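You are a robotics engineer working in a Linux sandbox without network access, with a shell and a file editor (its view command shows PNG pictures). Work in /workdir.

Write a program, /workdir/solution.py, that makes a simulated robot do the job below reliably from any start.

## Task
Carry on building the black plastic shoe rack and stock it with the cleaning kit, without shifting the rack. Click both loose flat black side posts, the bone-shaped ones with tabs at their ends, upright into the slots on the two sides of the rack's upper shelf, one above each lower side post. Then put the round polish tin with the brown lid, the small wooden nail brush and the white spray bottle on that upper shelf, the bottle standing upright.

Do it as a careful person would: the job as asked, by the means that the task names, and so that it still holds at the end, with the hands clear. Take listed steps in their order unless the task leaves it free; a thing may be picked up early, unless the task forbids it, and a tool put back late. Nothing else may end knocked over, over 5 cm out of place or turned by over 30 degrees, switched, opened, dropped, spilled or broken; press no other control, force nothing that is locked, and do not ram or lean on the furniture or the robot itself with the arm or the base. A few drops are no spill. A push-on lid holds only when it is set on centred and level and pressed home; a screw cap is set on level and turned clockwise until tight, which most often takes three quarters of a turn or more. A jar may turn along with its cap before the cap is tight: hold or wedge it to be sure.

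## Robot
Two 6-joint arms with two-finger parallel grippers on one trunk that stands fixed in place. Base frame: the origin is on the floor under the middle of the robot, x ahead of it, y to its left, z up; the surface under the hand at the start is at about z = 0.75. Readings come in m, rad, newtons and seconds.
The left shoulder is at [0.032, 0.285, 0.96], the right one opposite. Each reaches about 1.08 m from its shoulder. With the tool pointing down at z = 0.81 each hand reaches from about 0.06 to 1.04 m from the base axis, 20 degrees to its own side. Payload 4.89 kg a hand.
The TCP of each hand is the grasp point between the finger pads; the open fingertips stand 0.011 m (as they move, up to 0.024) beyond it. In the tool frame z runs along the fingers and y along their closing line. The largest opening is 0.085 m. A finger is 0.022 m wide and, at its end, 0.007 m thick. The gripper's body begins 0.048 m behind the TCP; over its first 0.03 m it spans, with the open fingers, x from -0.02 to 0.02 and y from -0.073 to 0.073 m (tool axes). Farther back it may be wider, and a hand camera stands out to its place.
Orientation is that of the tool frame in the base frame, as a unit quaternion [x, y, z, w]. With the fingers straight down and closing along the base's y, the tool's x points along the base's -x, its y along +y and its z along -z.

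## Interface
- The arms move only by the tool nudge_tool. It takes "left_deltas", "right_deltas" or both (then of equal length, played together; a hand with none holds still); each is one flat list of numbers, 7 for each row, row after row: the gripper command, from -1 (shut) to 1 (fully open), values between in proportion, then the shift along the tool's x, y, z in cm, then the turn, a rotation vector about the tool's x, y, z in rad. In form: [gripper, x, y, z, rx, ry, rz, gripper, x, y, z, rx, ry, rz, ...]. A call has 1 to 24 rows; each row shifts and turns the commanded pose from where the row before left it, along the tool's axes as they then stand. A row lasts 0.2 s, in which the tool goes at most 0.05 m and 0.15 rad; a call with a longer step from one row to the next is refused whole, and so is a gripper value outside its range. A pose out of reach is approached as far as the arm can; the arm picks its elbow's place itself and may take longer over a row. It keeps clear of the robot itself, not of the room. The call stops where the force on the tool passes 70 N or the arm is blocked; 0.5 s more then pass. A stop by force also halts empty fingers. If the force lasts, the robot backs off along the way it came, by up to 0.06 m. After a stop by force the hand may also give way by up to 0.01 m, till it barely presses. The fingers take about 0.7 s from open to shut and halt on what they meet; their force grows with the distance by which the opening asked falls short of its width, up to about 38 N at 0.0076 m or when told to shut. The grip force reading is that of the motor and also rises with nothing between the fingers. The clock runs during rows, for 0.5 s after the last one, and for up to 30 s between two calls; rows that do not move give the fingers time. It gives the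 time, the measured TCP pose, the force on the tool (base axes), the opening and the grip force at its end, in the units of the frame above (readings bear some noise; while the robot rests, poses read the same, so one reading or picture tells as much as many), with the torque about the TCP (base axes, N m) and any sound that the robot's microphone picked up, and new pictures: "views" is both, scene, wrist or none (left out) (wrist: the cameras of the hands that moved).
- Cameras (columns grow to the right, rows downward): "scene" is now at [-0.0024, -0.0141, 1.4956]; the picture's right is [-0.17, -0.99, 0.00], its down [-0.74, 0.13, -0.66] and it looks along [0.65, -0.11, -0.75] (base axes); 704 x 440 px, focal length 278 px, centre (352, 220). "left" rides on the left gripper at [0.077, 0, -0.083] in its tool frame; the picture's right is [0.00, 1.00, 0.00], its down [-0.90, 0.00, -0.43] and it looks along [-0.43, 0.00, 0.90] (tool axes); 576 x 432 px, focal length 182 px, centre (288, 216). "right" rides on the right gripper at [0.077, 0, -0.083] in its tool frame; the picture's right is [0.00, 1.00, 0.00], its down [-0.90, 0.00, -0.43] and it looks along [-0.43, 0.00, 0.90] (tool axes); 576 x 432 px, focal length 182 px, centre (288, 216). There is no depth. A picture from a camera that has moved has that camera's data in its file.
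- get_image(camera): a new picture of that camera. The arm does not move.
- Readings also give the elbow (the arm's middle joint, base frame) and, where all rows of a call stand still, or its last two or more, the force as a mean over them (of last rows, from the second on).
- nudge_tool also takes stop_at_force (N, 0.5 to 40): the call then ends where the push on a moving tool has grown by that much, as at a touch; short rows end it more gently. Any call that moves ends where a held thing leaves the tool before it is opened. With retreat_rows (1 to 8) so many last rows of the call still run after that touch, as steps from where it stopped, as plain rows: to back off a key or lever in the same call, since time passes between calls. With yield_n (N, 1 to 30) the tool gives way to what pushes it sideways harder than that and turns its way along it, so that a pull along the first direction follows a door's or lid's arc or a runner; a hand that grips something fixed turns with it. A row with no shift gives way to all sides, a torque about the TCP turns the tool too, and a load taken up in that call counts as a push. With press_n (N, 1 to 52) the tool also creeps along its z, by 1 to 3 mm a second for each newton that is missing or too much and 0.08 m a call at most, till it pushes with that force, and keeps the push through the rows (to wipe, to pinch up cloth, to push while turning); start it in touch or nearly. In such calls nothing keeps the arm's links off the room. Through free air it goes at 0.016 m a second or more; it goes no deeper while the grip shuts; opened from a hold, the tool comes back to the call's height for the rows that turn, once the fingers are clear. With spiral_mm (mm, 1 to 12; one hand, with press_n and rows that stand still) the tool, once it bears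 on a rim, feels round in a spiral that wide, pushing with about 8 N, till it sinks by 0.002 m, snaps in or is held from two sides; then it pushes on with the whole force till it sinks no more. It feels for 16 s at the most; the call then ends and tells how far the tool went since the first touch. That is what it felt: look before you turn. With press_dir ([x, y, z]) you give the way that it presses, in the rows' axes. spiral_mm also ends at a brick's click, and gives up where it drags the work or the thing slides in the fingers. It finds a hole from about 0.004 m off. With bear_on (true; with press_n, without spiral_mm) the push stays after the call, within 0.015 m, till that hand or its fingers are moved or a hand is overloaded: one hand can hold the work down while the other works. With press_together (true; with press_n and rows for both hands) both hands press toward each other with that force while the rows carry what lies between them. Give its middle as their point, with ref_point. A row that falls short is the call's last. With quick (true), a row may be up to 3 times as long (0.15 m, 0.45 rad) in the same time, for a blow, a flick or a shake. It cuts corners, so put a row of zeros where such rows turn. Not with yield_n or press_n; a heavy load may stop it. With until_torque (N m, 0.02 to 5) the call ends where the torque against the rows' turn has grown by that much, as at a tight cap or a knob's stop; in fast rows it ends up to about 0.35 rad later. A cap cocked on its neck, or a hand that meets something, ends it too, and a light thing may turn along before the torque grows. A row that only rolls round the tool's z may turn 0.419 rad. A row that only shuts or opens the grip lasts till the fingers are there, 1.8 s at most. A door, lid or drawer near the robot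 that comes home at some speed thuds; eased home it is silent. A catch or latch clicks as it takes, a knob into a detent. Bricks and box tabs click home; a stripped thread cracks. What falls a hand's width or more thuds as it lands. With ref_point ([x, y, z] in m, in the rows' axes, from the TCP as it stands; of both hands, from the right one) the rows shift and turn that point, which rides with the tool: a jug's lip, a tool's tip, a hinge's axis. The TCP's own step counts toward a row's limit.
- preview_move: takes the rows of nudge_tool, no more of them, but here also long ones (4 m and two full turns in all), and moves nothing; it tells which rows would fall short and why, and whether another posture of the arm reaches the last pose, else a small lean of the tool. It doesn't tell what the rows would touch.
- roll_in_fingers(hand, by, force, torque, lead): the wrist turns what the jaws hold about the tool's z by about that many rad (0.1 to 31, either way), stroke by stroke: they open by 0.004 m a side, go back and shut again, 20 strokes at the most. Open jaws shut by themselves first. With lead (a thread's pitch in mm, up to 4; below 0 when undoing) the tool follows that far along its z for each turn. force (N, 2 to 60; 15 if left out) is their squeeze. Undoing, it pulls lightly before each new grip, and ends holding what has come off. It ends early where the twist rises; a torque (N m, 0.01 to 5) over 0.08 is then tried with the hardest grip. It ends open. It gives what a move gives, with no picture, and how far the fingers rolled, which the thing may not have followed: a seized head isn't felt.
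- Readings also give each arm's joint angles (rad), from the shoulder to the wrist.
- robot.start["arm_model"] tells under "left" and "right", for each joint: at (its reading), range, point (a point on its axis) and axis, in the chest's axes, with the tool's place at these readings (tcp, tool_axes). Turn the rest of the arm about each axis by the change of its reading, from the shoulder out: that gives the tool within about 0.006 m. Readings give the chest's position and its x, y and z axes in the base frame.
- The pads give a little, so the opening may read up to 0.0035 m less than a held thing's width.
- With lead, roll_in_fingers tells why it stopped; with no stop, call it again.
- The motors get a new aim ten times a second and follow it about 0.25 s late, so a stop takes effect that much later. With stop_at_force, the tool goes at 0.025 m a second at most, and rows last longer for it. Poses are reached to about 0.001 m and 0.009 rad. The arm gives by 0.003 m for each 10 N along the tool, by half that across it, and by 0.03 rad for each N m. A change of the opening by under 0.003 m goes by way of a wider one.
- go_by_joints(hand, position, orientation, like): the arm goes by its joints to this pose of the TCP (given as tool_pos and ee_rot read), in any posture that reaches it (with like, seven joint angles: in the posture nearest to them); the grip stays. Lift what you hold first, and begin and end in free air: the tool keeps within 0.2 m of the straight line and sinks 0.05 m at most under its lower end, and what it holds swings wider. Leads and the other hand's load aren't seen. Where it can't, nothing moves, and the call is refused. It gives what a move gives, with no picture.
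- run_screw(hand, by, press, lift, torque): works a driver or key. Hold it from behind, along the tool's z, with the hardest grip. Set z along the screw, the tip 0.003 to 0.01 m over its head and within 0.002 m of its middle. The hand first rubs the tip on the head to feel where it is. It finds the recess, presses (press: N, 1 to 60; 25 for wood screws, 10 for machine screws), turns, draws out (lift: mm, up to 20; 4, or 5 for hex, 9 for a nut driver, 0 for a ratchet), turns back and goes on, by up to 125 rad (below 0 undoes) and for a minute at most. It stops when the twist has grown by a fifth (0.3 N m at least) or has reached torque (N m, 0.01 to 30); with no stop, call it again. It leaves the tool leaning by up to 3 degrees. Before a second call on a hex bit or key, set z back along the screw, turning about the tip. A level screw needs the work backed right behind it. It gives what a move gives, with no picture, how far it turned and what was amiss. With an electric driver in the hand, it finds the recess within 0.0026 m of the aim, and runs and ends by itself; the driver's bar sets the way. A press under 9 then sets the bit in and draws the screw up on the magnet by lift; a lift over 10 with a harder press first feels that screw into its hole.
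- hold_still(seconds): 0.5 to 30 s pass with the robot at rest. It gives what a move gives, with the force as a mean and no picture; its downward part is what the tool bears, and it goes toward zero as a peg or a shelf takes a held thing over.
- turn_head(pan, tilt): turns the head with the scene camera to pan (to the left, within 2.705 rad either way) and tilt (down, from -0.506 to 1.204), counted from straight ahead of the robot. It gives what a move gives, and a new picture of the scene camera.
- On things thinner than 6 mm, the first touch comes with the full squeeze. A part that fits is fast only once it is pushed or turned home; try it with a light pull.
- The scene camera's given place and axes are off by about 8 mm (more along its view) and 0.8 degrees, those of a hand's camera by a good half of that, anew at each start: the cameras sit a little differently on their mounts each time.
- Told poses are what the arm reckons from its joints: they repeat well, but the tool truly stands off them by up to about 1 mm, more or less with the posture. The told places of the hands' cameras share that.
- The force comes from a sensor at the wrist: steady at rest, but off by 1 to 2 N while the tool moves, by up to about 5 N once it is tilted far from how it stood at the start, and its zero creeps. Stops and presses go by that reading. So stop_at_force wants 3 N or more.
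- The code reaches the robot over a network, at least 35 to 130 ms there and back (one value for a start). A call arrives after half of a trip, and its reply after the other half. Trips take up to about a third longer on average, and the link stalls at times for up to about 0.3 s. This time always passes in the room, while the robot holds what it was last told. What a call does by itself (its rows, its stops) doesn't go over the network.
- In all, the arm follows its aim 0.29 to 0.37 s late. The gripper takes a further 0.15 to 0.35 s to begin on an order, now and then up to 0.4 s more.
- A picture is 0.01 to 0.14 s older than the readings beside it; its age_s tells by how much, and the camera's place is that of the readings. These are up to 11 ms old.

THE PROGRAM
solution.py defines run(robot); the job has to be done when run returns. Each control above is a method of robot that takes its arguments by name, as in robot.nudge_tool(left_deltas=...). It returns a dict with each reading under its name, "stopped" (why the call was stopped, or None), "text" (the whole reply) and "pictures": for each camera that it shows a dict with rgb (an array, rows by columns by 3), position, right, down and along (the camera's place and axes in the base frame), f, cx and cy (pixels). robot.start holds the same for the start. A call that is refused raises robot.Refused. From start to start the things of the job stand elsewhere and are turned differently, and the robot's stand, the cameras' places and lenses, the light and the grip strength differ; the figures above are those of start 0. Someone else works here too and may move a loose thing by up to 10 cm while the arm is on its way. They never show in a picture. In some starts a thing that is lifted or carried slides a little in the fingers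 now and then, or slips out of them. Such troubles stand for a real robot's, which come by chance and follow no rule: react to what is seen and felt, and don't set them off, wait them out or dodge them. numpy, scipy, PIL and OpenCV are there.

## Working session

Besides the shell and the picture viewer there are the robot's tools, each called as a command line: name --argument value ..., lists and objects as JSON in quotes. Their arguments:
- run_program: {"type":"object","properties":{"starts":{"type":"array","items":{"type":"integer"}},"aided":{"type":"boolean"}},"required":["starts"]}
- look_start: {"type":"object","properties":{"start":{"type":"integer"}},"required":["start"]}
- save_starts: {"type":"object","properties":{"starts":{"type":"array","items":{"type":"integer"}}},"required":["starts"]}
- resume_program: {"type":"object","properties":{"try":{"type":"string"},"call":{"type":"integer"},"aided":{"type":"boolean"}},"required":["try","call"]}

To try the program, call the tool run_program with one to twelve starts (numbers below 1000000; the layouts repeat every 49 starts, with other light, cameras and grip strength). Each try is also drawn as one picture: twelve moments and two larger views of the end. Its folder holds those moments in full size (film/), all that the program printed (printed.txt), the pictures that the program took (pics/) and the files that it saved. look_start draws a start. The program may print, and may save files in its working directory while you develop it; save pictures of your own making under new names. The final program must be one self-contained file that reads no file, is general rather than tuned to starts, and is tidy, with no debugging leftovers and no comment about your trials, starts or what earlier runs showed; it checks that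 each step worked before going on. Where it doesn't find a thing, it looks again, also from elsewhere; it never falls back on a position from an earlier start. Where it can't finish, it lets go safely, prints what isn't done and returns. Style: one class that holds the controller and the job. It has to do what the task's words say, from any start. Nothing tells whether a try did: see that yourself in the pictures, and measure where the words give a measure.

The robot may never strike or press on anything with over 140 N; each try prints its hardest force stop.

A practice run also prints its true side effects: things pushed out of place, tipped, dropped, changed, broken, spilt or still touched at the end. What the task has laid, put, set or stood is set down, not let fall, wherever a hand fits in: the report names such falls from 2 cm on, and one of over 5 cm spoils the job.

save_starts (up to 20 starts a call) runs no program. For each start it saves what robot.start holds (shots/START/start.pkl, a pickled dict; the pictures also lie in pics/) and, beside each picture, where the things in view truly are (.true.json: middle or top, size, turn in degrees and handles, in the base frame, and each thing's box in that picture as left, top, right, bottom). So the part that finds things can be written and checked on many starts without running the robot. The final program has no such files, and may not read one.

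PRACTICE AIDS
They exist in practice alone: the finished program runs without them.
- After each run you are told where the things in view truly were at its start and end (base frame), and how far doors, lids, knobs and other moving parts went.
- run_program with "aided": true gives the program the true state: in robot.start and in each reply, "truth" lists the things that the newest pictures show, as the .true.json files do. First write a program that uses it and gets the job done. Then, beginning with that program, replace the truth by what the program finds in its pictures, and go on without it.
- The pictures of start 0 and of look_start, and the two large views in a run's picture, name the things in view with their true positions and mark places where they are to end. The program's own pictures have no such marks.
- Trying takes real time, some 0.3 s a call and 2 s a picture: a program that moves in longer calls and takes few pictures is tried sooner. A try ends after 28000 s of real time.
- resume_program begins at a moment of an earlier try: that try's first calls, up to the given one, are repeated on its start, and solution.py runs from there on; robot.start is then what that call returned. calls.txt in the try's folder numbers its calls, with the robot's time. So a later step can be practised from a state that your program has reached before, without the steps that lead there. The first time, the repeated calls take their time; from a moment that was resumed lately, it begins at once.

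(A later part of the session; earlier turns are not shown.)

View /workdir/dev/v.png

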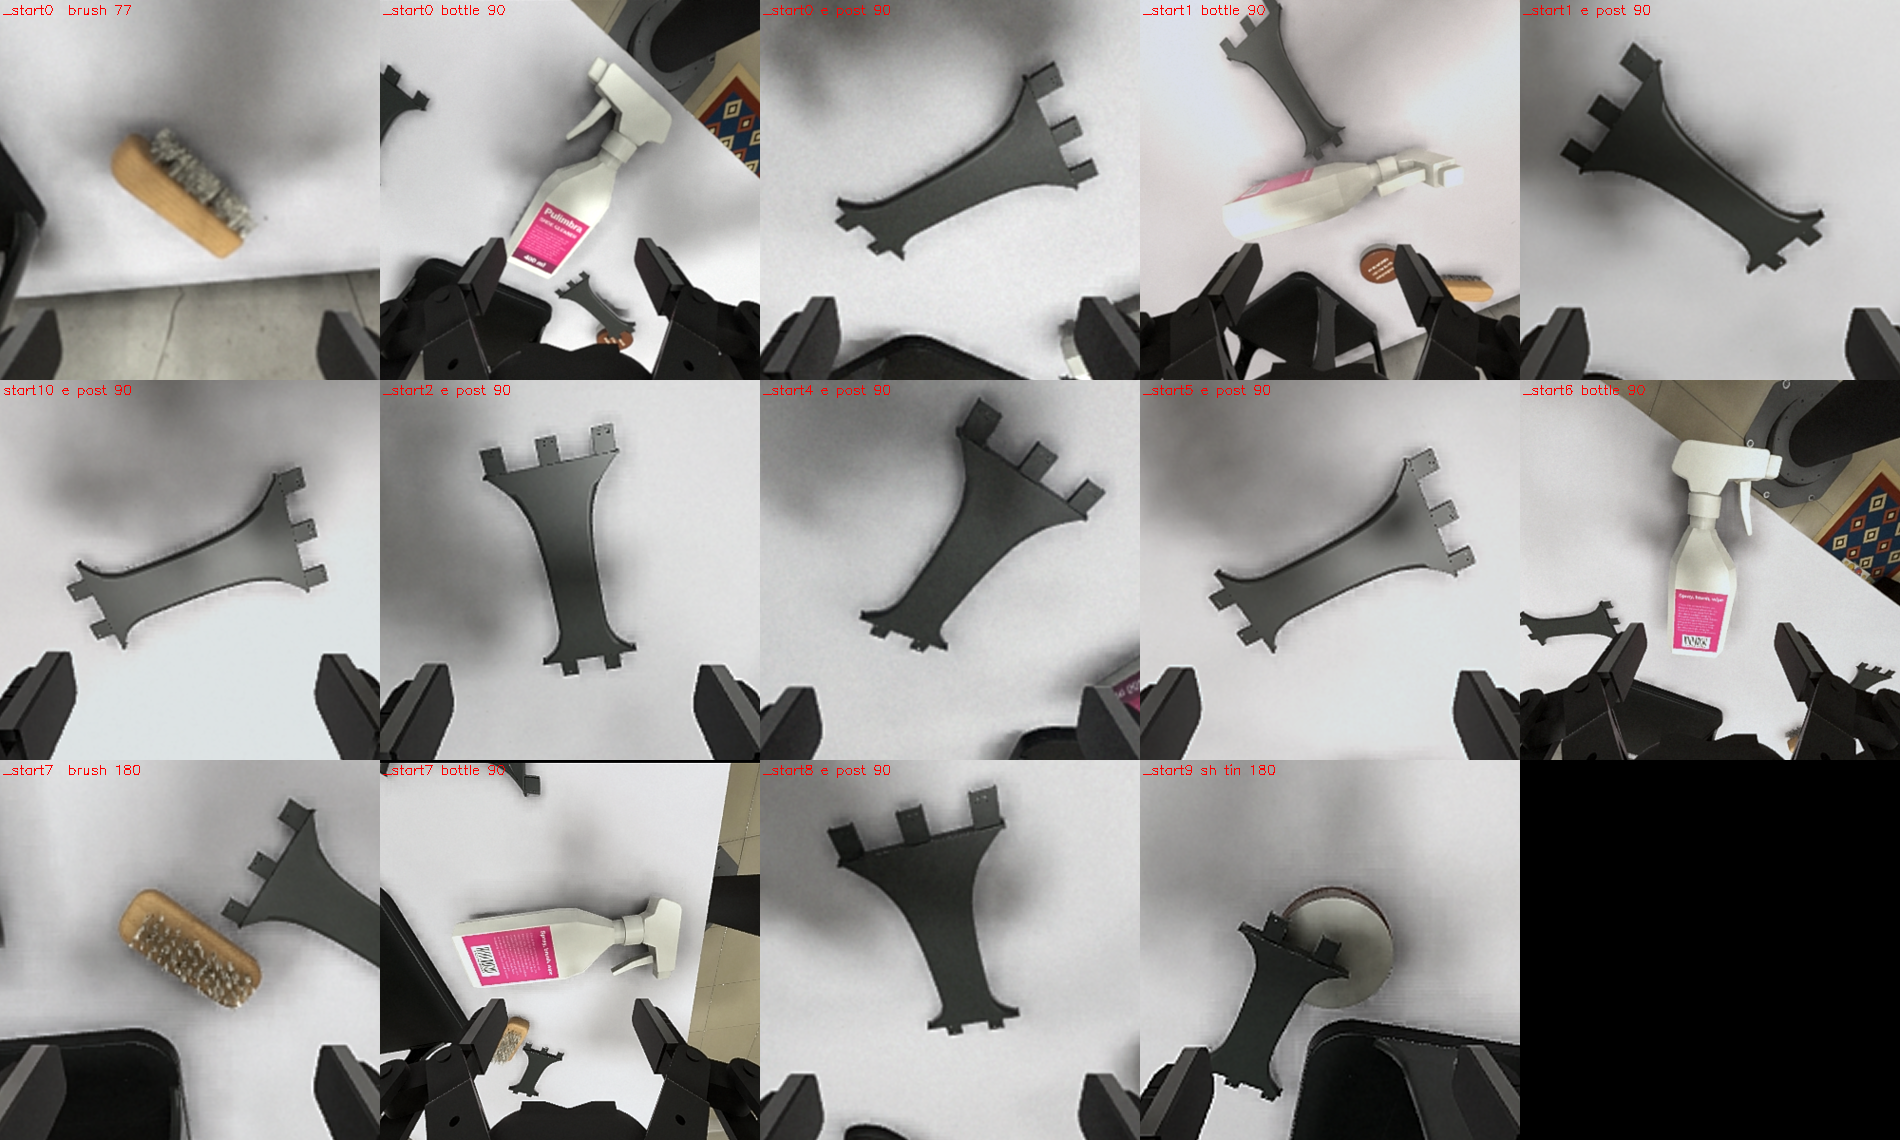

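```bash
cd /workdir/dev; wc -l src/*; cat build.sh; cat src/a_head.py src/b_geom.py
```

```text
   30 src/a_head.py
  141 src/b_geom.py
  116 src/c_shapes.py
  260 src/d_vision.py
  200 src/e_class_motion.py
  334 src/f_class_job.py
 1081 total
cd /workdir/dev; cat src/[a-z]_*.py > /workdir/solution.py; [ "$1" = final ] || cat log_part.py >> /workdir/solution.py; python3 -m py_compile /workdir/solution.py; wc -l /workdir/solution.py
"""Clicks two side posts into a shoe rack's upper shelf and stocks it with the cleaning kit.

Poses are 4x4 matrices in the base frame, lengths are in metres.  Things are found coarsely
by colour and then measured by fitting the outline of a shape model to a close picture.
"""
import collections
import contextlib
import itertools

import cv2
import numpy as np
from scipy.spatial.transform import Rotation

HANDS = ("left", "right")
SIDE = {"left": 1, "right": -1}
POSTS = ("left post", "right post")
STEPS = (*POSTS, "tin", "brush", "bottle")
TRIES = 7
TABLE_Z = 0.75
SHELF_Z = TABLE_Z + 0.165
CLUTTER_Z = TABLE_Z + 0.15
FULL_OPENING = 0.085
APPROACH = 0.08
LIFT = 0.04

# Poses from which the left hand looks over the table, as (x, y, z, yaw, lean); the right hand's mirror
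# them.  The first is where the hands wait.
VANTAGES = [(0.47, 0.4, 1.18, -40, 22), (0.62, 0.25, 1.15, -115, 10), (0.42, 0.12, 1.2, 0, 22),
            (0.74, 0.33, 1.12, -20, 5), (0.5, 0.3, 1.15, -80, -15)]


# ---------------------------------------------------------------- poses

def pose(origin=(0, 0, 0), rotvec=(0, 0, 0)):
    result = np.eye(4)
    result[:3, :3] = Rotation.from_rotvec(rotvec).as_matrix()
    result[:3, 3] = origin
    return result


def shift(x=0.0, y=0.0, z=0.0):
    return pose((x, y, z))


def turn(x=0.0, y=0.0, z=0.0):
    """A turn by a rotation vector given in degrees."""
    return pose(rotvec=np.radians([x, y, z]))


def inverse(frame):
    return np.linalg.inv(frame)


def apply(frame, points):
    return np.asarray(points, float) @ frame[:3, :3].T + frame[:3, 3]


def rotvec(frame):
    return Rotation.from_matrix(frame[..., :3, :3]).as_rotvec()


def heading(frame):
    """The direction of a frame's x axis on the table, in degrees."""
    return np.degrees(np.arctan2(frame[1, 0], frame[0, 0]))


def distance(a, b):
    return np.linalg.norm(a[:3, 3] - b[:3, 3])


def angle(a, b):
    return np.degrees(np.linalg.norm(rotvec(inverse(a) @ b)))


def pointing(yaw=0.0, lean=0.0, roll=0.0):
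    """Fingers down with the camera behind them, leaning forward and sideways, facing yaw."""
    return turn(z=yaw) @ turn(x=roll) @ turn(y=180 - lean)


def vantage(hand, x, y, z, yaw, lean):
    return shift(x, y * SIDE[hand], z) @ pointing(yaw * SIDE[hand], lean)


def sweep(start, goal, vias=(), winding=0, span=(0.0, 1.0), step=0.025):
    """Poses from start to goal by way of some points.

    The turn is made over the given span of the way, with so many extra turns about the vertical.
    """
    corners = np.array([start[:3, 3], *vias, goal[:3, 3]])
    along = np.concatenate([[0], np.cumsum(np.linalg.norm(np.diff(corners, axis=0), axis=1) + 1e-9)])
    change = Rotation.from_matrix(goal[:3, :3] @ start[:3, :3].T)
    _, _, z, w = change.as_quat(canonical=True)
    twist = 2 * np.arctan2(z, w) + 2 * np.pi * winding
    swing = (Rotation.from_rotvec([0, 0, -twist]) * change).as_rotvec()
    fine = np.linspace(0, 1, 101)
    turned = np.clip((fine - span[0]) / (span[1] - span[0]), 0, 1)
    effort = np.concatenate([[0], np.cumsum(np.hypot(np.diff(fine) * along[-1], np.diff(turned) * (abs(twist) + np.linalg.norm(swing)) * 0.3))])
    done = np.interp(np.linspace(0, effort[-1], int(effort[-1] / step) + 2), effort, fine)
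    turned = np.interp(done, fine, turned)[:, None]
    poses = np.tile(np.eye(4), (len(done), 1, 1))
    poses[:, :3, :3] = (Rotation.from_rotvec(turned * [0, 0, twist])
                        * Rotation.from_rotvec(turned * swing)).as_matrix() @ start[:3, :3]
    poses[:, :3, 3] = np.column_stack([np.interp(done * along[-1], along, c) for c in corners.T])
    return poses


# ---------------------------------------------------------------- the arms

JOINT_RANGE = np.array([[-2.9, -1.6, 0.22, -1.05, 0.2, -2.98], [2.9, 1.9, 2.75, 4.65, 2.9, 2.98]])
CAMERA_MOUNT = shift(0.077, 0, -0.0831) @ turn(y=-25.475) @ turn(z=90)


def fingertip(opening):
    """How far the fingertips stand beyond the tool point."""
    return 0.0243 - 0.0133 * (opening / FULL_OPENING) ** 2.2


def hand_balls(opening):
    """Balls (x, y, z, radius) that enclose the hand, in the tool frame; the first four are the pads."""
    tip, half = fingertip(opening), opening / 2
    pairs = [(half + 0.003, tip - 0.009, 0.011), (half + 0.004, tip - 0.026, 0.012),
             (half + 0.013, tip - 0.048, 0.018), (0.03 + half * 0.55, -0.063, 0.023)]
    fingers = [(0, side * y, z, radius) for y, z, radius in pairs for side in (1, -1)]
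    body = [(0, 0, z, 0.042) for z in (-0.088, -0.12, -0.16, -0.2, -0.24, -0.27)]
    return np.array(fingers + body + [(0.079, 0, -0.088, 0.027), (0.05, 0, -0.11, 0.022)])


def solve_arm(hand, poses):
    """Joint angles for some tool poses, and balls (x, y, z, radius) that enclose the arm there."""
    mirror = np.array([1, -SIDE[hand], 1])
    base, up = np.array([0.06, -0.42, 0.96]), np.array([0, 0, 1.0])
    x_axis, z_axis, point = (poses[:, :3, i] * mirror for i in (0, 2, 3))
    wrist = point - 0.242 * z_axis - base
    pan = np.arctan2(wrist[:, 1], wrist[:, 0]) - np.arcsin(
        np.minimum(1, 0.134 / np.hypot(wrist[:, 0], wrist[:, 1])))
    out = np.column_stack([np.cos(pan), np.sin(pan), 0 * pan])
    across = np.cross(up, out)
    bend = np.arccos(np.clip(np.sum(z_axis * across, 1), -0.9999, 0.9999))
    link = np.cross(z_axis, across) / np.sin(bend)[:, None]
    hinge = wrist - 0.1 * link
    reach, height = np.sum(hinge * out, 1), hinge[:, 2]
    cosine = (reach ** 2 + height ** 2 - 0.425 ** 2 - 0.392 ** 2) / (2 * 0.425 * 0.392)
    elbow = np.arccos(np.clip(cosine, -1, 1)) - np.maximum(cosine - 1, 0)
    lift = np.arctan2(reach, height) - np.arctan2(0.392 * np.sin(elbow), 0.425 + 0.392 * np.cos(elbow))
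    tip = (lift + elbow + np.arctan2(link[:, 2], np.sum(link * out, 1)) + 1.3) % (2 * np.pi) - 1.3
    roll = np.arctan2(np.sum(np.cross(x_axis, link) * z_axis, 1), -np.sum(link * x_axis, 1))
    knee = 0.425 * (np.sin(lift)[:, None] * out + np.cos(lift)[:, None] * up)
    balls = [(wrist - d * link, 0.046) for d in (0.05, 0.1, 0.135)]
    balls += [(hinge - d * across, 0.047) for d in (0.045, 0.09, 0.135, 0.165)]
    balls += [(t * knee + (1 - t) * (hinge - 0.134 * across), 0.052) for t in np.arange(1, 7) / 7]
    balls += [(knee, 0.07)] + [(t * knee + 0.138 * across, 0.07) for t in (1, 0.8, 0.6, 0.4)]
    balls = [np.column_stack([(centre + base) * mirror, np.full(len(pan), r)]) for centre, r in balls]
    return np.column_stack([pan, lift, elbow, tip, bend, roll]), np.stack(balls, 1)


def place_balls(poses, balls):
    centres = np.einsum("nij,kj->nki", poses[:, :3, :3], balls[:, :3]) + poses[:, None, :3, 3]
    return np.concatenate([centres, np.broadcast_to(balls[:, 3:], centres.shape[:2] + (1,))], 2)


def gap_to_box(balls, frame, corners):
    """Distance from each ball's surface to a box given by its corners in its own frame."""
    local = apply(inverse(frame), balls[..., :3])
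    beyond = np.maximum(corners[0] - local, local - corners[-1])
    return np.linalg.norm(np.maximum(beyond, 0), axis=-1) + np.minimum(beyond.max(-1), 0) - balls[..., 3]


def room_merit(gaps):
    """How good some gaps are: more room counts for less and less, too little rules a pose out."""
    return np.where(gaps < 0.005, gaps - 1, -0.03 * np.exp(-np.maximum(gaps, 0) / 0.015))
```

```bash
cd /workdir/dev; cat src/c_shapes.py src/d_vision.py
```

```text
# ---------------------------------------------------------------- shapes
# A shape is a list of convex parts, each given by its corners.  The numbers here are millimetres.

def block(xs, ys, zs):
    return np.array(list(itertools.product(xs, ys, zs))) / 1000


def rounded(half_x, half_y, radius, zs, middle=0.0, steps=5):
    """The corners of a rectangle with round corners at some heights."""
    return np.vstack([block((middle + x, middle - x), (y, -y), zs)
                      for a in np.linspace(0, np.pi / 2, steps)
                      for x, y in [(half_x - radius * (1 - np.cos(a)), half_y - radius * (1 - np.sin(a)))]])


def disc(radius, zs, middle=0.0, steps=7):
    return np.unique(rounded(radius, radius, radius, zs, middle, steps).round(6), axis=0)


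def ball_grid(xs, ys, zs, radius):
    return np.column_stack([block(xs, ys, zs), np.full(len(xs) * len(ys) * len(zs), radius / 1000)])


def move_grid(xs=(0,), ys=(0,), zs=(0,)):
    moves = np.tile(np.eye(4), (len(xs) * len(ys) * len(zs), 1, 1))
    moves[:, :3, 3] = block(xs, ys, zs)
    return moves


# A post's origin lies in the plane of its tabs, with x toward the end that has two of them.
POST_WAIST = [(-65.4, 38.2), (-64, 38.4), (-60, 32.9), (-54, 27.2), (-47, 22.7), (-40, 19.9), (-30, 17.4),
              (-10, 15.7), (15, 15.6), (40, 16.3), (48, 18.2), (54, 20.9), (60, 26.2), (63.5, 33.2), (65.4, 33.2)]
POST = ([np.vstack([block([x], (-half, half), (0.9, 4.0)) for x, half in pair])
         for pair in zip(POST_WAIST, POST_WAIST[1:])]
        + [block((-78.6, -64), (y - 5.7, y + 5.7), (-1.6, 1.6)) for y in (-30.9, 0, 30.9)]
        + [block((64, 79.6), (y - 5.65, y + 5.65), (-1.6, 1.6)) for y in (-15.45, 15.45)])
POST_SHOULDER, TAB_LENGTH = 0.0654, 0.0142

TABLE = [block((-350, 350), (-600, 600), [0])]

# The rack's origin is the middle of its upper shelf; the slots of one side have their own origin.
RACK = [rounded(130, 125, 31, zs, middle=-1) for zs in ((-1.6, -16.2), (-148.7, -163.3))]
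SLOTS = [block((x - 6.3, x + 6.3), (-2.55, 2.55), [0]) for x in (-15.45, 15.45)]
SLOT_PLACE = {hand: shift(-0.0546, 0.1197 * SIDE[hand], -0.0005) for hand in HANDS}
# Two stations of a post on its way in, in its seated frame: clear of the rack, and with the slots in sight.
BESIDE_SLOTS, OVER_SLOTS = shift(x=-0.035, z=0.095), shift(x=-0.033, z=-0.009)
# Where the tabs feel for their slots, one after the other.
PROBES = np.vstack([move_grid(zs=(0, 1.6, -1.6, 3.2, -3.2)), move_grid(ys=(1.2, -1.2), zs=(0.8, -0.8))])

# The other things have their origin in the middle of their foot; the bottle's nozzle points along -x.
LID = [disc(37.5, (14, 22))]
BRUSH_BACK = [np.vstack([rounded(46.7, 17.2, 11, (16, 31.7), steps=4), rounded(44, 14.5, 11, [34.4], steps=4)])]
LABEL = [block((-29.6, 29.6), [-25.3], (14, 105.4))]
BOTTLE = [np.vstack([rounded(39.8, 25, 9, (4, 121), steps=3), disc(20, [164.5], 7.6, 4)]),
          disc(16, (164.5, 220), 7.6, 4),
          np.vstack([block((-46, 40), (-12, 12), [220]), block((-46, 32), (-12, 12), [244])]),
          block((-57, -45), (-9, 9), (223, 240))]

# Edges of the open gripper as its camera sees them, in the tool frame; the other finger mirrors them.
FINGER_EDGES = np.array([
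    [7.0, -52.3, 8.5, 6.6, -52.1, 15.0], [7.9, -50.8, 12.7, 4.0, -46.0, 17.7],
    [6.0, -43.7, 13.8, -8.0, -43.6, 13.7], [-13.0, -43.75, 9.6, -12.5, -43.55, -21.9],
    [3.8, -58.65, -18.3, 4.7, -57.9, -7.5], [2.05, -74.3, -29.9, 4.4, -65.7, -29.3],
    [10.85, -72.6, -61.25, 10.2, -76.15, -38.5], [7.83, -15.7, -46.55, 7.8, -8.8, -46.53],
    [7.85, -7.8, -46.7, 7.83, -1.3, -48.4]]).reshape(-1, 2, 3) / 1000

# For each kind: its shape, its hue (none if it is black), the height of its origin above what it rests
# on, the headings at which it is looked for, and by what shift and turns a first guess may be off.
Look = collections.namedtuple("Look", "shape hue rest headings doubt")
LOOKS = {
    "rack": Look(RACK, None, SHELF_Z - TABLE_Z, range(-24, 25, 8), (72, range(-16, 17, 4))),
    "post": Look(POST, None, 0.0026, range(0, 360, 10), (8, (-4, 0, 4, 176, 180, 184))),
    "tin": Look(LID, 27, 0.0, [0], (8, [0])),
    "brush": Look(BRUSH_BACK, 54, 0.0, range(0, 180, 15), (8, (-5, 0, 5))),
    "bottle": Look(LABEL, -19, 0.0, range(0, 180, 30), (36, range(0, 360, 15))),
}

# How each kind is gripped: its width between the pads, the openings on the way to it and from it, the
# grip's place on it, the leans of the hand, and the turns of the hand that serve, each with its cost.
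Grip = collections.namedtuple("Grip", "width opening release place leans turns")
GRIPS = {
    "post": Grip((0.028, 0.052), 0.066, 0.06, shift(x=0.015, z=0.0232), [18], {0: 0}),
    "tin": Grip((0.068, 0.082), 0.085, 0.085, shift(z=0.02), (0, 12, 24, 33, -20, -35, -48),
                dict.fromkeys(range(0, 360, 15), 0)),
    "brush": Grip((0.028, 0.042), 0.075, 0.055, shift(z=0.029), (0, 12, 24, 33, 42, -20, -35, -48),
                  {half + skew: abs(skew) / 1500 for half in (0, 180) for skew in (0, -12, 12, -24, 24, -35, 35)}),
    "bottle": Grip((0.019, 0.031), 0.07, 0.07, shift(z=0.237), (0, 20, 32, 44, -20, -32, -44), {0: 0, 180: 0}),
}

# Where each thing should go on the upper shelf, in the rack's frame.
SPOTS = {"tin": (-0.075, -0.042), "brush": (-0.012, 0.03), "bottle": (0.05, -0.045)}

# Boxes that a standing thing fills, and balls that enclose it when it is carried.
BOXES = {
    "rack": [block((-131, 129), (-126, 126), (-165, 0))],
    "post": [block((-80, 80), (-39, 39), (-3, 5))],
    "tin": [block((-39, 39), (-27, 27), (0, 23)), block((-27, 27), (-39, 39), (0, 23))],
    "brush": [block((-48, 48), (-18, 18), (0, 34))],
    "bottle": [block((-40, 40), (-26, 26), (0, 170)), block((-58, 58), (-16, 16), (170, 246))],
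}
BALLS = {
    "post": np.vstack([ball_grid((-70, 70), (-28, 0, 28), [0], 12), ball_grid((-40, 0, 40), [0], [0], 20)]),
    "tin": np.vstack([ball_grid((-19, 19), (-19, 19), [12], 14), ball_grid((-26, 26), [0], [12], 14),
                      ball_grid([0], (-26, 26), [12], 14)]),
    "brush": ball_grid((-31, -10, 10, 31), [0], [17], 20),
    "bottle": np.vstack([ball_grid((-15, 15), [0], (26, 65, 105, 140), 29), ball_grid((-42, 0, 42), [0], (190, 230), 18)]),
}


def kind(name):
    return name.split()[-1]


def second(pair):
    return pair[1]


# ---------------------------------------------------------------- pictures

def make_view(picture, error=np.eye(4)):
    """A picture with its camera's pose, corrected by how the camera truly sits on its mount."""
    told = np.eye(4)
    told[:3] = np.column_stack([picture[k] for k in ("right", "down", "along", "position")])
    told = pose(told[:3, 3], rotvec(told))
    rgb = np.asarray(picture["rgb"], np.float32)
    some = rgb[::4, ::4].reshape(-1, 3)
    bright = some[np.argsort(some.sum(1))[int(0.8 * len(some)):int(0.95 * len(some))]]
    rgb = rgb * 220 / np.maximum(bright.mean(0), 1)
    return dict(rgb=rgb, grey=rgb.mean(2), camera=told @ error, tool=told @ inverse(CAMERA_MOUNT),
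                focal=picture["f"], centre=np.array([picture["cx"], picture["cy"]]) - 0.5,
                hidden=np.zeros(rgb.shape[:2], np.uint8))


def tint(view, hue):
    """An image that is dark where the picture has a hue; for no hue, where it is dark."""
    if hue is None:
        return view["grey"]
    red, green, blue = np.moveaxis(view["rgb"], 2, 0)
    off = np.degrees(np.arctan2(green - blue, red - green)) - hue
    return 220 - 1.4 * np.hypot(green - blue, red - green) * np.exp(-(off / 20) ** 2)


def project(view, points):
    local = apply(inverse(view["camera"]), points)
    return view["centre"] + view["focal"] * local[..., :2] / np.maximum(local[..., 2:], 0.005)


def rays(view, pixels):
    flat = (np.asarray(pixels, float) - view["centre"]) / view["focal"]
    ahead = np.concatenate([flat, np.ones_like(flat[..., :1])], -1) @ view["camera"][:3, :3].T
    return ahead / np.linalg.norm(ahead, axis=-1, keepdims=True)


def sample(image, pixels, outside=0):
    pixels = np.asarray(pixels, np.float32)
    return cv2.remap(image, pixels[..., 0], pixels[..., 1], cv2.INTER_LINEAR,
                     borderMode=cv2.BORDER_CONSTANT, borderValue=(outside,) * 3)


def in_sight(view, pixels):
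    return sample(view["hidden"], np.atleast_3d(pixels).reshape(len(pixels), -1, 2), 255).reshape(pixels.shape[:-1]) < 128


def hide_balls(view, balls):
    """Marks the parts of the picture that some balls cover."""
    rows, columns = view["hidden"].shape
    centres = balls[:, :3] - view["camera"][:3, 3]
    tangents = np.sum(centres ** 2, 1) - balls[:, 3] ** 2
    ahead = rays(view, np.stack(np.meshgrid(np.arange(1.5, columns, 4), np.arange(1.5, rows, 4)), -1))
    covered = (ahead @ centres[tangents > 0].T > np.sqrt(tangents[tangents > 0])).any(2)
    view["hidden"] |= cv2.resize(np.uint8(255 * covered), (columns, rows), interpolation=cv2.INTER_NEAREST)


def cover(view, frame, parts):
    """A mask of the pixels that a shape covers."""
    mask = np.zeros_like(view["hidden"])
    for part in parts:
        hull = cv2.convexHull(np.int32(16 * np.clip(project(view, apply(frame, part)), -5000, 5000)))
        cv2.fillConvexPoly(mask, hull, 255, cv2.LINE_8, 4)
    return mask


def edge_points(view, frame, edges, spacing=2.0):
    """Points along some edges of a model, with the picture direction that points out of it."""
    ends = project(view, apply(frame, edges))
    run = ends[:, 1] - ends[:, 0]
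    length = np.linalg.norm(run, axis=1) + 1e-9
    counts = np.clip(np.round(length / spacing + 0.2), 0, 80).astype(int)
    which = np.repeat(np.arange(len(edges)), counts)
    share = ((np.arange(len(which)) - np.repeat(np.cumsum(counts) - counts, counts) + 0.5) / counts[which])[:, None]
    points = edges[which, 0] * (1 - share) + edges[which, 1] * share
    return points, (run[:, ::-1] * [1, -1] / length[:, None])[which]


def outline(view, frame, shape):
    """Points on the silhouette of a shape, or on an array of edges, and their outward directions."""
    if not isinstance(shape, list):
        return edge_points(view, frame, shape)
    edges, hulls = [], []
    for part in shape:
        pixels = project(view, apply(frame, part))
        order = cv2.convexHull(pixels.astype(np.float32), clockwise=False, returnPoints=False)[:, 0]
        edges.append(np.stack([part[order], part[np.roll(order, -1)]], 1))
        hulls.append(pixels[order])
    points, normals = edge_points(view, frame, np.concatenate(edges))
    probes = project(view, apply(frame, points)) + 0.6 * normals
    free = np.ones(len(points), bool)
    for hull in hulls:
        outward = (np.roll(hull, -1, 0) - hull)[:, ::-1] * [1, -1]
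        free &= (probes @ outward.T - np.sum(hull * outward, 1) > 0).any(1)
    return points[free], normals[free]


def rise_across(image, pixels, normals, signed, gap):
    """How much brighter an image is just outside some points than just inside."""
    rise = sample(image, pixels + gap * normals) - sample(image, pixels - gap * normals)
    return (rise if signed else np.abs(rise)).reshape(*pixels.shape[:-1], -1).mean(-1)


def scan(view, image, shape, frame, moves, signed=True, gap=1.5, strong=40):
    """Tries a shape at many poses near a frame; returns the one with the most edge along its outline."""
    points, normals = outline(view, frame, shape)
    if len(points) < 8:
        return frame, 0.0
    points, normals = points[::len(points) // 120 + 1], normals[::len(points) // 120 + 1]
    frames = frame @ moves
    pixels = project(view, np.einsum("nij,kj->nki", frames[:, :3, :3], points) + frames[:, None, :3, 3])
    rise = np.tanh(rise_across(image, pixels, normals, signed, gap) / strong)
    scores = np.mean(rise * in_sight(view, pixels), 1)
    return frames[scores.argmax()], float(scores.max())


def find_edges(image, pixels, normals, reach, signed):
    """For each point the offset of the best edge along its normal, and that edge's strength."""
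    steps = np.arange(-reach, reach + 0.1, 0.5)
    normals = normals[:, None]
    line = pixels[:, None] + steps[:, None] * normals
    rise = sum(rise_across(image, line + k * normals[..., ::-1] * [1, -1], normals, signed, 0.5)
               for k in (-0.7, 0, 0.7)) / 3
    peaks = (rise[:, 1:-1] >= rise[:, :-2]) & (rise[:, 1:-1] > rise[:, 2:])
    liking = peaks * np.sqrt(np.maximum(rise[:, 1:-1], 0)) * np.exp(-0.5 * (steps[1:-1] / reach) ** 2)
    at, rows = liking.argmax(1) + 1, np.arange(len(pixels))
    before, peak, after = (rise[rows, at + k] for k in (-1, 0, 1))
    offsets = steps[at] + 0.25 * (after - before) / np.maximum(2 * peak - before - after, 1e-3)
    return np.clip(offsets, -reach, reach), np.where(liking.max(1) > 0, peak, 0)


def fit(view, image, shape, frame, slack, reaches=(4, 3, 2, 2), signed=True, faint=5.0):
    """Moves a shape till its outline lies on the edges of an image.

    slack tells how far the pose may be off along and about the shape's own axes (mm, degrees).
    If signed, the thing is darker than its ground.  Returns the pose, the share of the outline
    in sight that was found, and the share that is in sight.
    """
    scale = np.concatenate([np.divide(slack[:3], 1000), np.radians(slack[3:]), [0.3]])
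    origin, amounts = frame, np.zeros(7)

    def moved(values):
        return origin @ pose(values[:3] * scale[:3], values[3:6] * scale[3:6])

    def misfit(values):
        return np.sum(project(view, apply(moved(values), points)) * normals, 1) + values[6] * scale[6] - targets

    for reach in reaches:
        points, normals = outline(view, frame, shape)
        pixels = project(view, apply(frame, points))
        seen = in_sight(view, pixels) if len(points) else []
        if np.sum(seen) < 8:
            return origin, 0.0, 0.0
        points, normals, pixels = points[seen], normals[seen], pixels[seen]
        offsets, strength = find_edges(image, pixels, normals, reach, signed)
        found = np.clip(strength / faint - 0.5, 0, 1)
        targets = np.sum(pixels * normals, 1) + offsets
        for spread in (reach, reach / 2, reach / 4):
            errors = misfit(amounts)
            slopes = np.column_stack([(misfit(amounts + 0.01 * e) - errors) / 0.01 for e in np.eye(7)])
            weights = found / (1 + (errors / spread) ** 2) ** 2 / max(spread, 0.5) ** 2
            amounts = amounts - np.linalg.solve((slopes.T * weights) @ slopes + np.eye(7),
                                                (slopes.T * weights) @ errors + amounts)
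        frame = moved(amounts)
    return frame, float(np.mean(found * (np.abs(misfit(amounts)) < 1.0))), float(np.mean(seen))


def mount_error(view):
    """How a hand's camera truly sits, from where it sees the open fingers; and how well they match."""
    edges = np.concatenate([FINGER_EDGES, (FINGER_EDGES * [1, -1, 1])[:, ::-1]])
    edges = apply(inverse(CAMERA_MOUNT), edges)
    across = np.arange(-10, 10.1, 1)
    frame, _ = scan(view, view["grey"], edges, view["camera"], move_grid(across, across, np.arange(-18, 19, 1.5)), gap=3)
    frame, found, _ = fit(view, view["grey"], edges, frame, (3, 3, 3, 0.8, 0.8, 0.8), (6, 4, 3, 2, 2), faint=8)
    return inverse(frame) @ view["camera"], found


def spot(view, image, look, level, centre, reach):
    """Poses at which a thing's plan stands out in a map of the picture, the likeliest first."""
    corners = np.vstack(look.shape)
    size = np.hypot(corners[:, 0], corners[:, 1]).max()
    cell = max(0.003, size / 24)
    steps = np.arange(-reach - size, reach + size, cell)
    places = np.stack(np.meshgrid(centre[0] + steps, centre[1] + steps), -1)
    pixels = project(view, np.dstack([places, np.full(places.shape[:2], level + look.rest + look.shape[0][:, 2].mean())]))
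    depth = np.clip(220 - sample(image, pixels), 0, 130) * in_sight(view, pixels)
    half = int(size / cell) + 5
    scores = []
    for yaw in look.headings:
        plan = np.zeros((2 * half + 1,) * 2, np.float32)
        for part in look.shape:
            hull = cv2.convexHull(np.int32(16 * (apply(turn(z=yaw), part)[:, :2] / cell + half)))
            cv2.fillConvexPoly(plan, hull, 1, cv2.LINE_8, 4)
        if look.shape is LABEL:
            plan = cv2.dilate(plan, np.ones((7, 7)))
        window = cv2.dilate(plan, cv2.getStructuringElement(cv2.MORPH_ELLIPSE, (9, 9)))
        plan = window * (plan - plan.sum() / window.sum())
        mean, square = (cv2.filter2D(depth ** power, -1, window / window.sum()) for power in (1, 2))
        scores.append(cv2.filter2D(depth, -1, plan) / np.sqrt(np.sum(plan ** 2) * window.sum())
                      / np.sqrt(np.maximum(square - mean ** 2, 0) + 10 ** 2))
    best = np.max(scores, 0)
    peaks = np.argwhere((best == cv2.dilate(best, np.ones((half, half)))) & (best > 0.2))
    return [shift(*places[i, j], level + look.rest) @ turn(z=look.headings[np.argmax([s[i, j] for s in scores])])
            for i, j in sorted(peaks, key=lambda at: -best[tuple(at)])[:4]]


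def settle(view, image, look, guess):
    """Fits a thing that rests on a level surface near a guess; returns what fit returns."""
    guesses = [guess @ turn(z=yaw) for yaw in look.doubt[1]]
    if look.shape is LABEL:
        face = shift(y=LABEL[0][0, 1])
        guesses = [guess @ face @ turn(z=yaw) @ inverse(face) for yaw in look.doubt[1]]
        guesses = [g for g in guesses if apply(inverse(g), view["camera"][:3, 3])[1] < -0.06] or guesses
    moves = move_grid(*[np.linspace(-look.doubt[0], look.doubt[0], 25)] * 2)
    guess, _ = max((scan(view, image, look.shape, g, moves) for g in guesses), key=second)
    return fit(view, image, look.shape, guess, (8, 8, 0, 0, 0, 8))


def find(view, what, level, centre, reach):
    """The things of a kind that rest on a level around a point, each with how well it is seen."""
    look = LOOKS[what]
    image = tint(view, look.hue)
    results = []
    for guess in spot(view, image, look, level, centre, reach):
        frame, found, seen = settle(view, image, look, guess)
        inside = (cover(view, frame, look.shape) > 0) & (view["hidden"] == 0)
        if found > 0.72 and seen > 0.5 and inside.sum() > 40 and np.mean(image[inside] < 208) > 0.6:
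            results.append((frame, found ** 3 * seen * inside.sum() ** 0.25))
    return sorted(results, key=second, reverse=True)


def find_table(view):
    """The pose of the white table top, and how much of its outline shows."""
    image, steps = 255 - view["grey"], np.arange(-280, 281, 8)
    guess, _ = scan(view, image, TABLE, shift(0.7, -0.1, TABLE_Z), move_grid(steps, steps), gap=3)
    frame, found, seen = fit(view, image, TABLE, guess, (10, 10, 0, 0, 0, 0))
    return frame, found * seen


def clear_places(views, table):
    """Places on the table with nothing but its white top around them."""
    places = np.stack(np.meshgrid(*[np.arange(low, high, 0.01) for low, high in table.T], TABLE_Z), -1)[:, :, 0]
    white = np.zeros(places.shape[:2], np.uint8)
    for view in views:
        pixels = project(view, places)
        rgb = sample(view["rgb"], pixels)
        white |= in_sight(view, pixels) & (rgb.min(2) > 150) & (np.ptp(rgb, axis=2) < 25)
    clear = cv2.erode(white, np.ones((19, 19)), borderType=cv2.BORDER_CONSTANT, borderValue=0)
    return places[::4, ::4, :2][clear[::4, ::4] > 0]


def refit_bottle(view, frame, wide):
    """Fits the standing bottle's silhouette near a pose, with the nozzle either way; returns what fit returns."""
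    moves = move_grid(*[np.linspace(-wide, wide, 31)] * 2)
    results = []
    for flip in (0, 180):
        guess, _ = max((scan(view, view["rgb"], BOTTLE, frame @ turn(z=flip + yaw), moves, signed=False, strong=12)
                        for yaw in range(-15, 16, 5)), key=second)
        results.append(fit(view, view["rgb"], BOTTLE, guess, (5, 5, 0, 0, 0, 5), signed=False, faint=3))
    return max(results, key=second)
```

```bash
cd /workdir/dev; cat src/e_class_motion.py
```

```text
class ShoeRackJob:
    """The controller and the job.  A step that goes wrong raises RuntimeError and is tried again."""

    def __init__(self, robot):
        self.robot = robot
        self.state = robot.start
        self.random = np.random.default_rng(0)
        self.grip = dict.fromkeys(HANDS, 1.0)
        self.mounts = dict.fromkeys(HANDS, (np.eye(4), 0.0))
        self.table = self.free = None
        self.things = {}
        self.held = {}
        self.done = []

    # ------------------------------------------------------------ readings and plain moves

    def tool(self, hand):
        return pose(self.state[hand + "_tool_pos"], Rotation.from_quat(self.state[hand + "_ee_rot"]).as_rotvec())

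    def opening(self, hand):
        return self.state[hand + "_opening"]

    def nudge(self, hand, rows, **options):
        """Plays rows of (shift in cm, turn in rad); returns why they were stopped, if they were."""
        for first in range(0, len(rows), 24):
            deltas = [float(v) for row in rows[first:first + 24] for v in (self.grip[hand], *row)]
            self.state = self.robot.nudge_tool(**{hand + "_deltas": deltas}, **options)
            if self.state["stopped"]:
                return self.state["stopped"]
        return None

    def follow(self, hand, poses, rest=2, **options):
        steps = inverse(poses[:-1]) @ poses[1:]
        rows = np.column_stack([100 * steps[:, :3, 3], rotvec(steps)])
        return self.nudge(hand, np.vstack([rows, np.zeros((rest, 6))]), **options)

    def set_grip(self, hand, opening):
        self.grip[hand] = float(np.clip(2 * opening / FULL_OPENING - 1, -1, 1))
        self.nudge(hand, np.zeros((1, 6)))

    def move(self, hand, goal, step=0.02, path=None):
        """Moves through free air, by default in a straight line, and checks that the hand got there."""
        stopped = self.follow(hand, sweep(self.tool(hand), goal, step=step, **(path or {})))
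        if not stopped and 0.004 < distance(self.tool(hand), goal) < 0.02:
            stopped = self.feel(hand, goal)
        if hand in self.held and not self.holds(hand):
            raise RuntimeError(f"the {self.held[hand][0]} slipped out of the fingers")
        if stopped or distance(self.tool(hand), goal) > 0.006 or angle(self.tool(hand), goal) > 3:
            raise RuntimeError(f"the {hand} hand did not get through")

    def feel(self, hand, goal, force=4.0, step=0.005):
        """Moves in a straight line till it touches something; tells whether it did."""
        return bool(self.follow(hand, sweep(self.tool(hand), goal, step=step), rest=0, stop_at_force=force))

    # ------------------------------------------------------------ planning

    def surroundings(self):
        """Boxes to keep out of: the robot's platform, what lies behind the table and what beside it."""
        boxes = [((-0.3, -0.6, 0.0), (0.17, 0.6, 0.83))]
        if self.table is not None:
            (near, right), (far, left) = self.table
            boxes += [((far + 0.018, -2, 0), (2, 2, 2)), ((near, left + 0.03, 0), (2, 2, CLUTTER_Z)),
                      ((near, -2, 0), (2, right - 0.03, CLUTTER_Z))]
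        return np.array(boxes)

    def clearance(self, hand, poses, opening, load=None, ignore=(), landing=False):
        """For each pose the least gap of arm, hand and load to anything, or to a joint's limit.

        load is (name, pose in the tool frame).  When landing, pads and load may touch what is below.
        """
        joints, arm = solve_arm(hand, poses)
        own = hand_balls(opening)
        low = np.arange(len(own)) < 4
        if load:
            balls = BALLS[kind(load[0])]
            own = np.vstack([own, np.column_stack([apply(load[1], balls[:, :3]), balls[:, 3]])])
            low = np.concatenate([low, np.ones(len(balls), bool)])
            ignore = (*ignore, load[0])
        balls = np.concatenate([place_balls(poses, own), arm], 1)
        high = balls[:, ~np.concatenate([low & landing, np.zeros(arm.shape[1], bool)])]
        gaps = [high[..., 2] - high[..., 3] - TABLE_Z, arm[..., 2] - arm[..., 3] - (CLUTTER_Z - 0.03),
                0.15 * (joints - JOINT_RANGE[0]) + 0.008, 0.15 * (JOINT_RANGE[1] - joints) + 0.008]
        gaps += [gap_to_box(balls[:, :-4], np.eye(4), box) for box in self.surroundings()]
        for name, frame in self.things.items():
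            if name not in ignore:
                on_top = name == "rack" and poses[:, 2, 3].min() > SHELF_Z
                gaps += [gap_to_box(high if on_top else balls, frame, box) for box in BOXES[kind(name)]]
        others = self.limb(HANDS[hand == "left"])[4::2]
        apart = np.linalg.norm(balls[:, ::2, None, :3] - others[:, :3], axis=-1)
        gaps.append((apart - balls[:, ::2, 3:] - others[:, 3]).min(2) - 0.04)
        return np.concatenate(gaps, 1).min(1)

    def limb(self, hand):
        """Balls that enclose a hand and its arm as they stand."""
        there = self.tool(hand)[None]
        return np.vstack([place_balls(there, hand_balls(self.opening(hand)))[0], solve_arm(hand, there)[1][0]])

    def route(self, hand, start, goal, opening, load=None):
        """Searches for a short path with room around it; returns arguments for sweep, or None."""
        ends = self.clearance(hand, np.array([start, goal]), opening, load)
        least = min(0.012, ends.min() - 0.003)

        def cost(path):
            poses = sweep(start, goal, step=0.02, **path)
            gaps = self.clearance(hand, poses, opening, load)
            jumps = np.abs(np.diff(solve_arm(hand, poses)[0], axis=0)).max()
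            fault = np.maximum(least - gaps, 0).sum() + max(jumps - 0.4, 0)
            return (0.02 * len(poses) + 60 * np.sum(np.maximum(0.045 - gaps, 0) ** 2)
                    + (10 + 10 * fault if fault else 0))

        a, b = start[:3, 3], goal[:3, 3]
        paths = [dict(winding=winding, span=span,
                      vias=np.array([[*(a + (b - a) * t)[:2], max(height, (a + (b - a) * t)[2])] for t in (0.1, 0.9)]))
                 for winding in (0, -1, 1) for span in ((0.0, 1.0), (0.25, 0.75)) for height in (0, 1.0, 1.1, 1.2)]
        costs = [cost(path) for path in paths]
        for attempt in range(400):
            best = int(np.argmin(costs))
            if attempt >= 60 and costs[best] < 10:
                break
            parent = paths[best] if attempt % 2 else paths[self.random.integers(24)]
            span = np.clip(np.add(parent["span"], self.random.normal(0, 0.15, 2)), (0, 0.55), (0.45, 1))
            spread = self.random.choice([0.02, 0.05, 0.12])
            paths.append(dict(parent, span=span, vias=parent["vias"] + self.random.normal(0, spread, (2, 3))))
            costs.append(cost(paths[-1]))
        return paths[int(np.argmin(costs))] if min(costs) < 10 else None

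    def travel(self, hand, goal):
        """Takes the hand and what it holds to a pose, around whatever stands in the way."""
        if distance(self.tool(hand), goal) < 0.003 and angle(self.tool(hand), goal) < 1:
            return
        load = self.held.get(hand)
        path = self.route(hand, self.tool(hand), goal, self.opening(hand), load)
        if path is None:
            raise RuntimeError(f"there is no free path for the {hand} hand")
        self.move(hand, goal, step=0.025 if load else 0.04, path=path)

    def park(self, hand):
        self.travel(hand, vantage(hand, *VANTAGES[0]))

    def pick_room(self, hand, name, grasps):
        """The room that each of some grasps of a thing leaves, on the way in and while lifting."""
        stages = [grasps, grasps @ shift(z=-APPROACH / 2), grasps @ shift(z=-APPROACH), shift(z=LIFT) @ grasps]
        opening = GRIPS[kind(name)].opening
        gaps = [self.clearance(hand, poses, opening, ignore=[name], landing=True) for poses in stages]
        return np.min(gaps, 0)

    def seat(self, name):
        """The pose of a post once it is clicked into the slots on its side."""
        side = name.split()[0]
        return self.things["rack"] @ SLOT_PLACE[side] @ shift(z=POST_SHOULDER) @ turn(z=90 * SIDE[side]) @ turn(y=90)

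    def places(self, hand, name, aside=False):
        """The poses in which a thing may be left, and how much each is disliked."""
        turns = np.array([turn(z=yaw) for yaw in range(0, 360, 15)])
        rack = self.things["rack"]
        if aside:
            others = np.array([frame[:2, 3] for other, frame in self.things.items() if other != name])
            spare = np.linalg.norm(self.free[:, None] - others, axis=2).min(1)
            away = np.linalg.norm(self.free - (self.things[name] if name in self.things else self.tool(hand))[:2, 3], axis=1)
            costs = 0.03 * away - 0.3 * np.minimum(spare - 0.25, 0)
            best = np.argsort(costs)[:20]
            frames = np.array([shift(*place, TABLE_Z + LOOKS[kind(name)].rest) for place in self.free[best]])
            return (frames[:, None] @ turns).reshape(-1, 4, 4), np.repeat(costs[best], len(turns))
        if kind(name) == "post":
            return self.seat(name)[None], np.zeros(1)
        moves = move_grid(*[(0, -15, 15, -35, 35, -65, 65)] * 2)
        frames = (shift(*SPOTS[name]) @ moves[:, None] @ turns).reshape(-1, 4, 4)
        corners = np.einsum("nij,kj->nki", frames[:, :2, :3], BOXES[name][0]) + frames[:, None, :2, 3]
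        frames = frames[(np.abs(corners) < (0.12, 0.113)).all((1, 2))]
        return rack @ frames, 0.3 * np.linalg.norm(frames[:, :2, 3] - SPOTS[name], axis=1)

    def choose_place(self, hand, name, hold, aside=False):
        """The best pose in which to leave a thing that has a given pose in the hand, and its merit."""
        frames, costs = self.places(hand, name, aside)
        tools, grip = frames @ inverse(hold), GRIPS[kind(name)]
        if kind(name) == "post" and not aside:
            carried = [frames @ stage @ inverse(hold) for stage in (np.eye(4), OVER_SLOTS, BESIDE_SLOTS)]
        else:
            carried = [tools, shift(z=LIFT) @ tools]
        gaps = [self.clearance(hand, poses, grip.width[1], (name, hold), landing=True) for poses in carried]
        gaps += [self.clearance(hand, tools @ shift(z=-back), grip.release, ignore=[name], landing=True)
                 for back in (0, APPROACH)]
        merits = room_merit(np.min(gaps, 0)) - costs
        return frames[merits.argmax()], merits.max()

    def choose_grasp(self, name, aside=False):
        """The hand and the grasp, in the thing's frame, that leave most room; and its pose once gripped."""
        grip, options = GRIPS[kind(name)], []
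        for hand, lean in itertools.product([name.split()[0]] if kind(name) == "post" else HANDS, grip.leans):
            square = grip.place @ pointing(0, lean)
            grasps = np.array([turn(z=yaw) @ square for yaw in grip.turns])
            merits = room_merit(self.pick_room(hand, name, self.things[name] @ grasps)) - list(grip.turns.values())
            merit = merits.max() - abs(lean) / 8000
            if merit > -0.5:
                merit += self.choose_place(hand, name, inverse(square), aside)[1]
            options.append(((hand, grasps[merits.argmax()], inverse(square)), merit))
        choice, merit = max(options, key=second)
        return choice if merit > -0.5 else None
```

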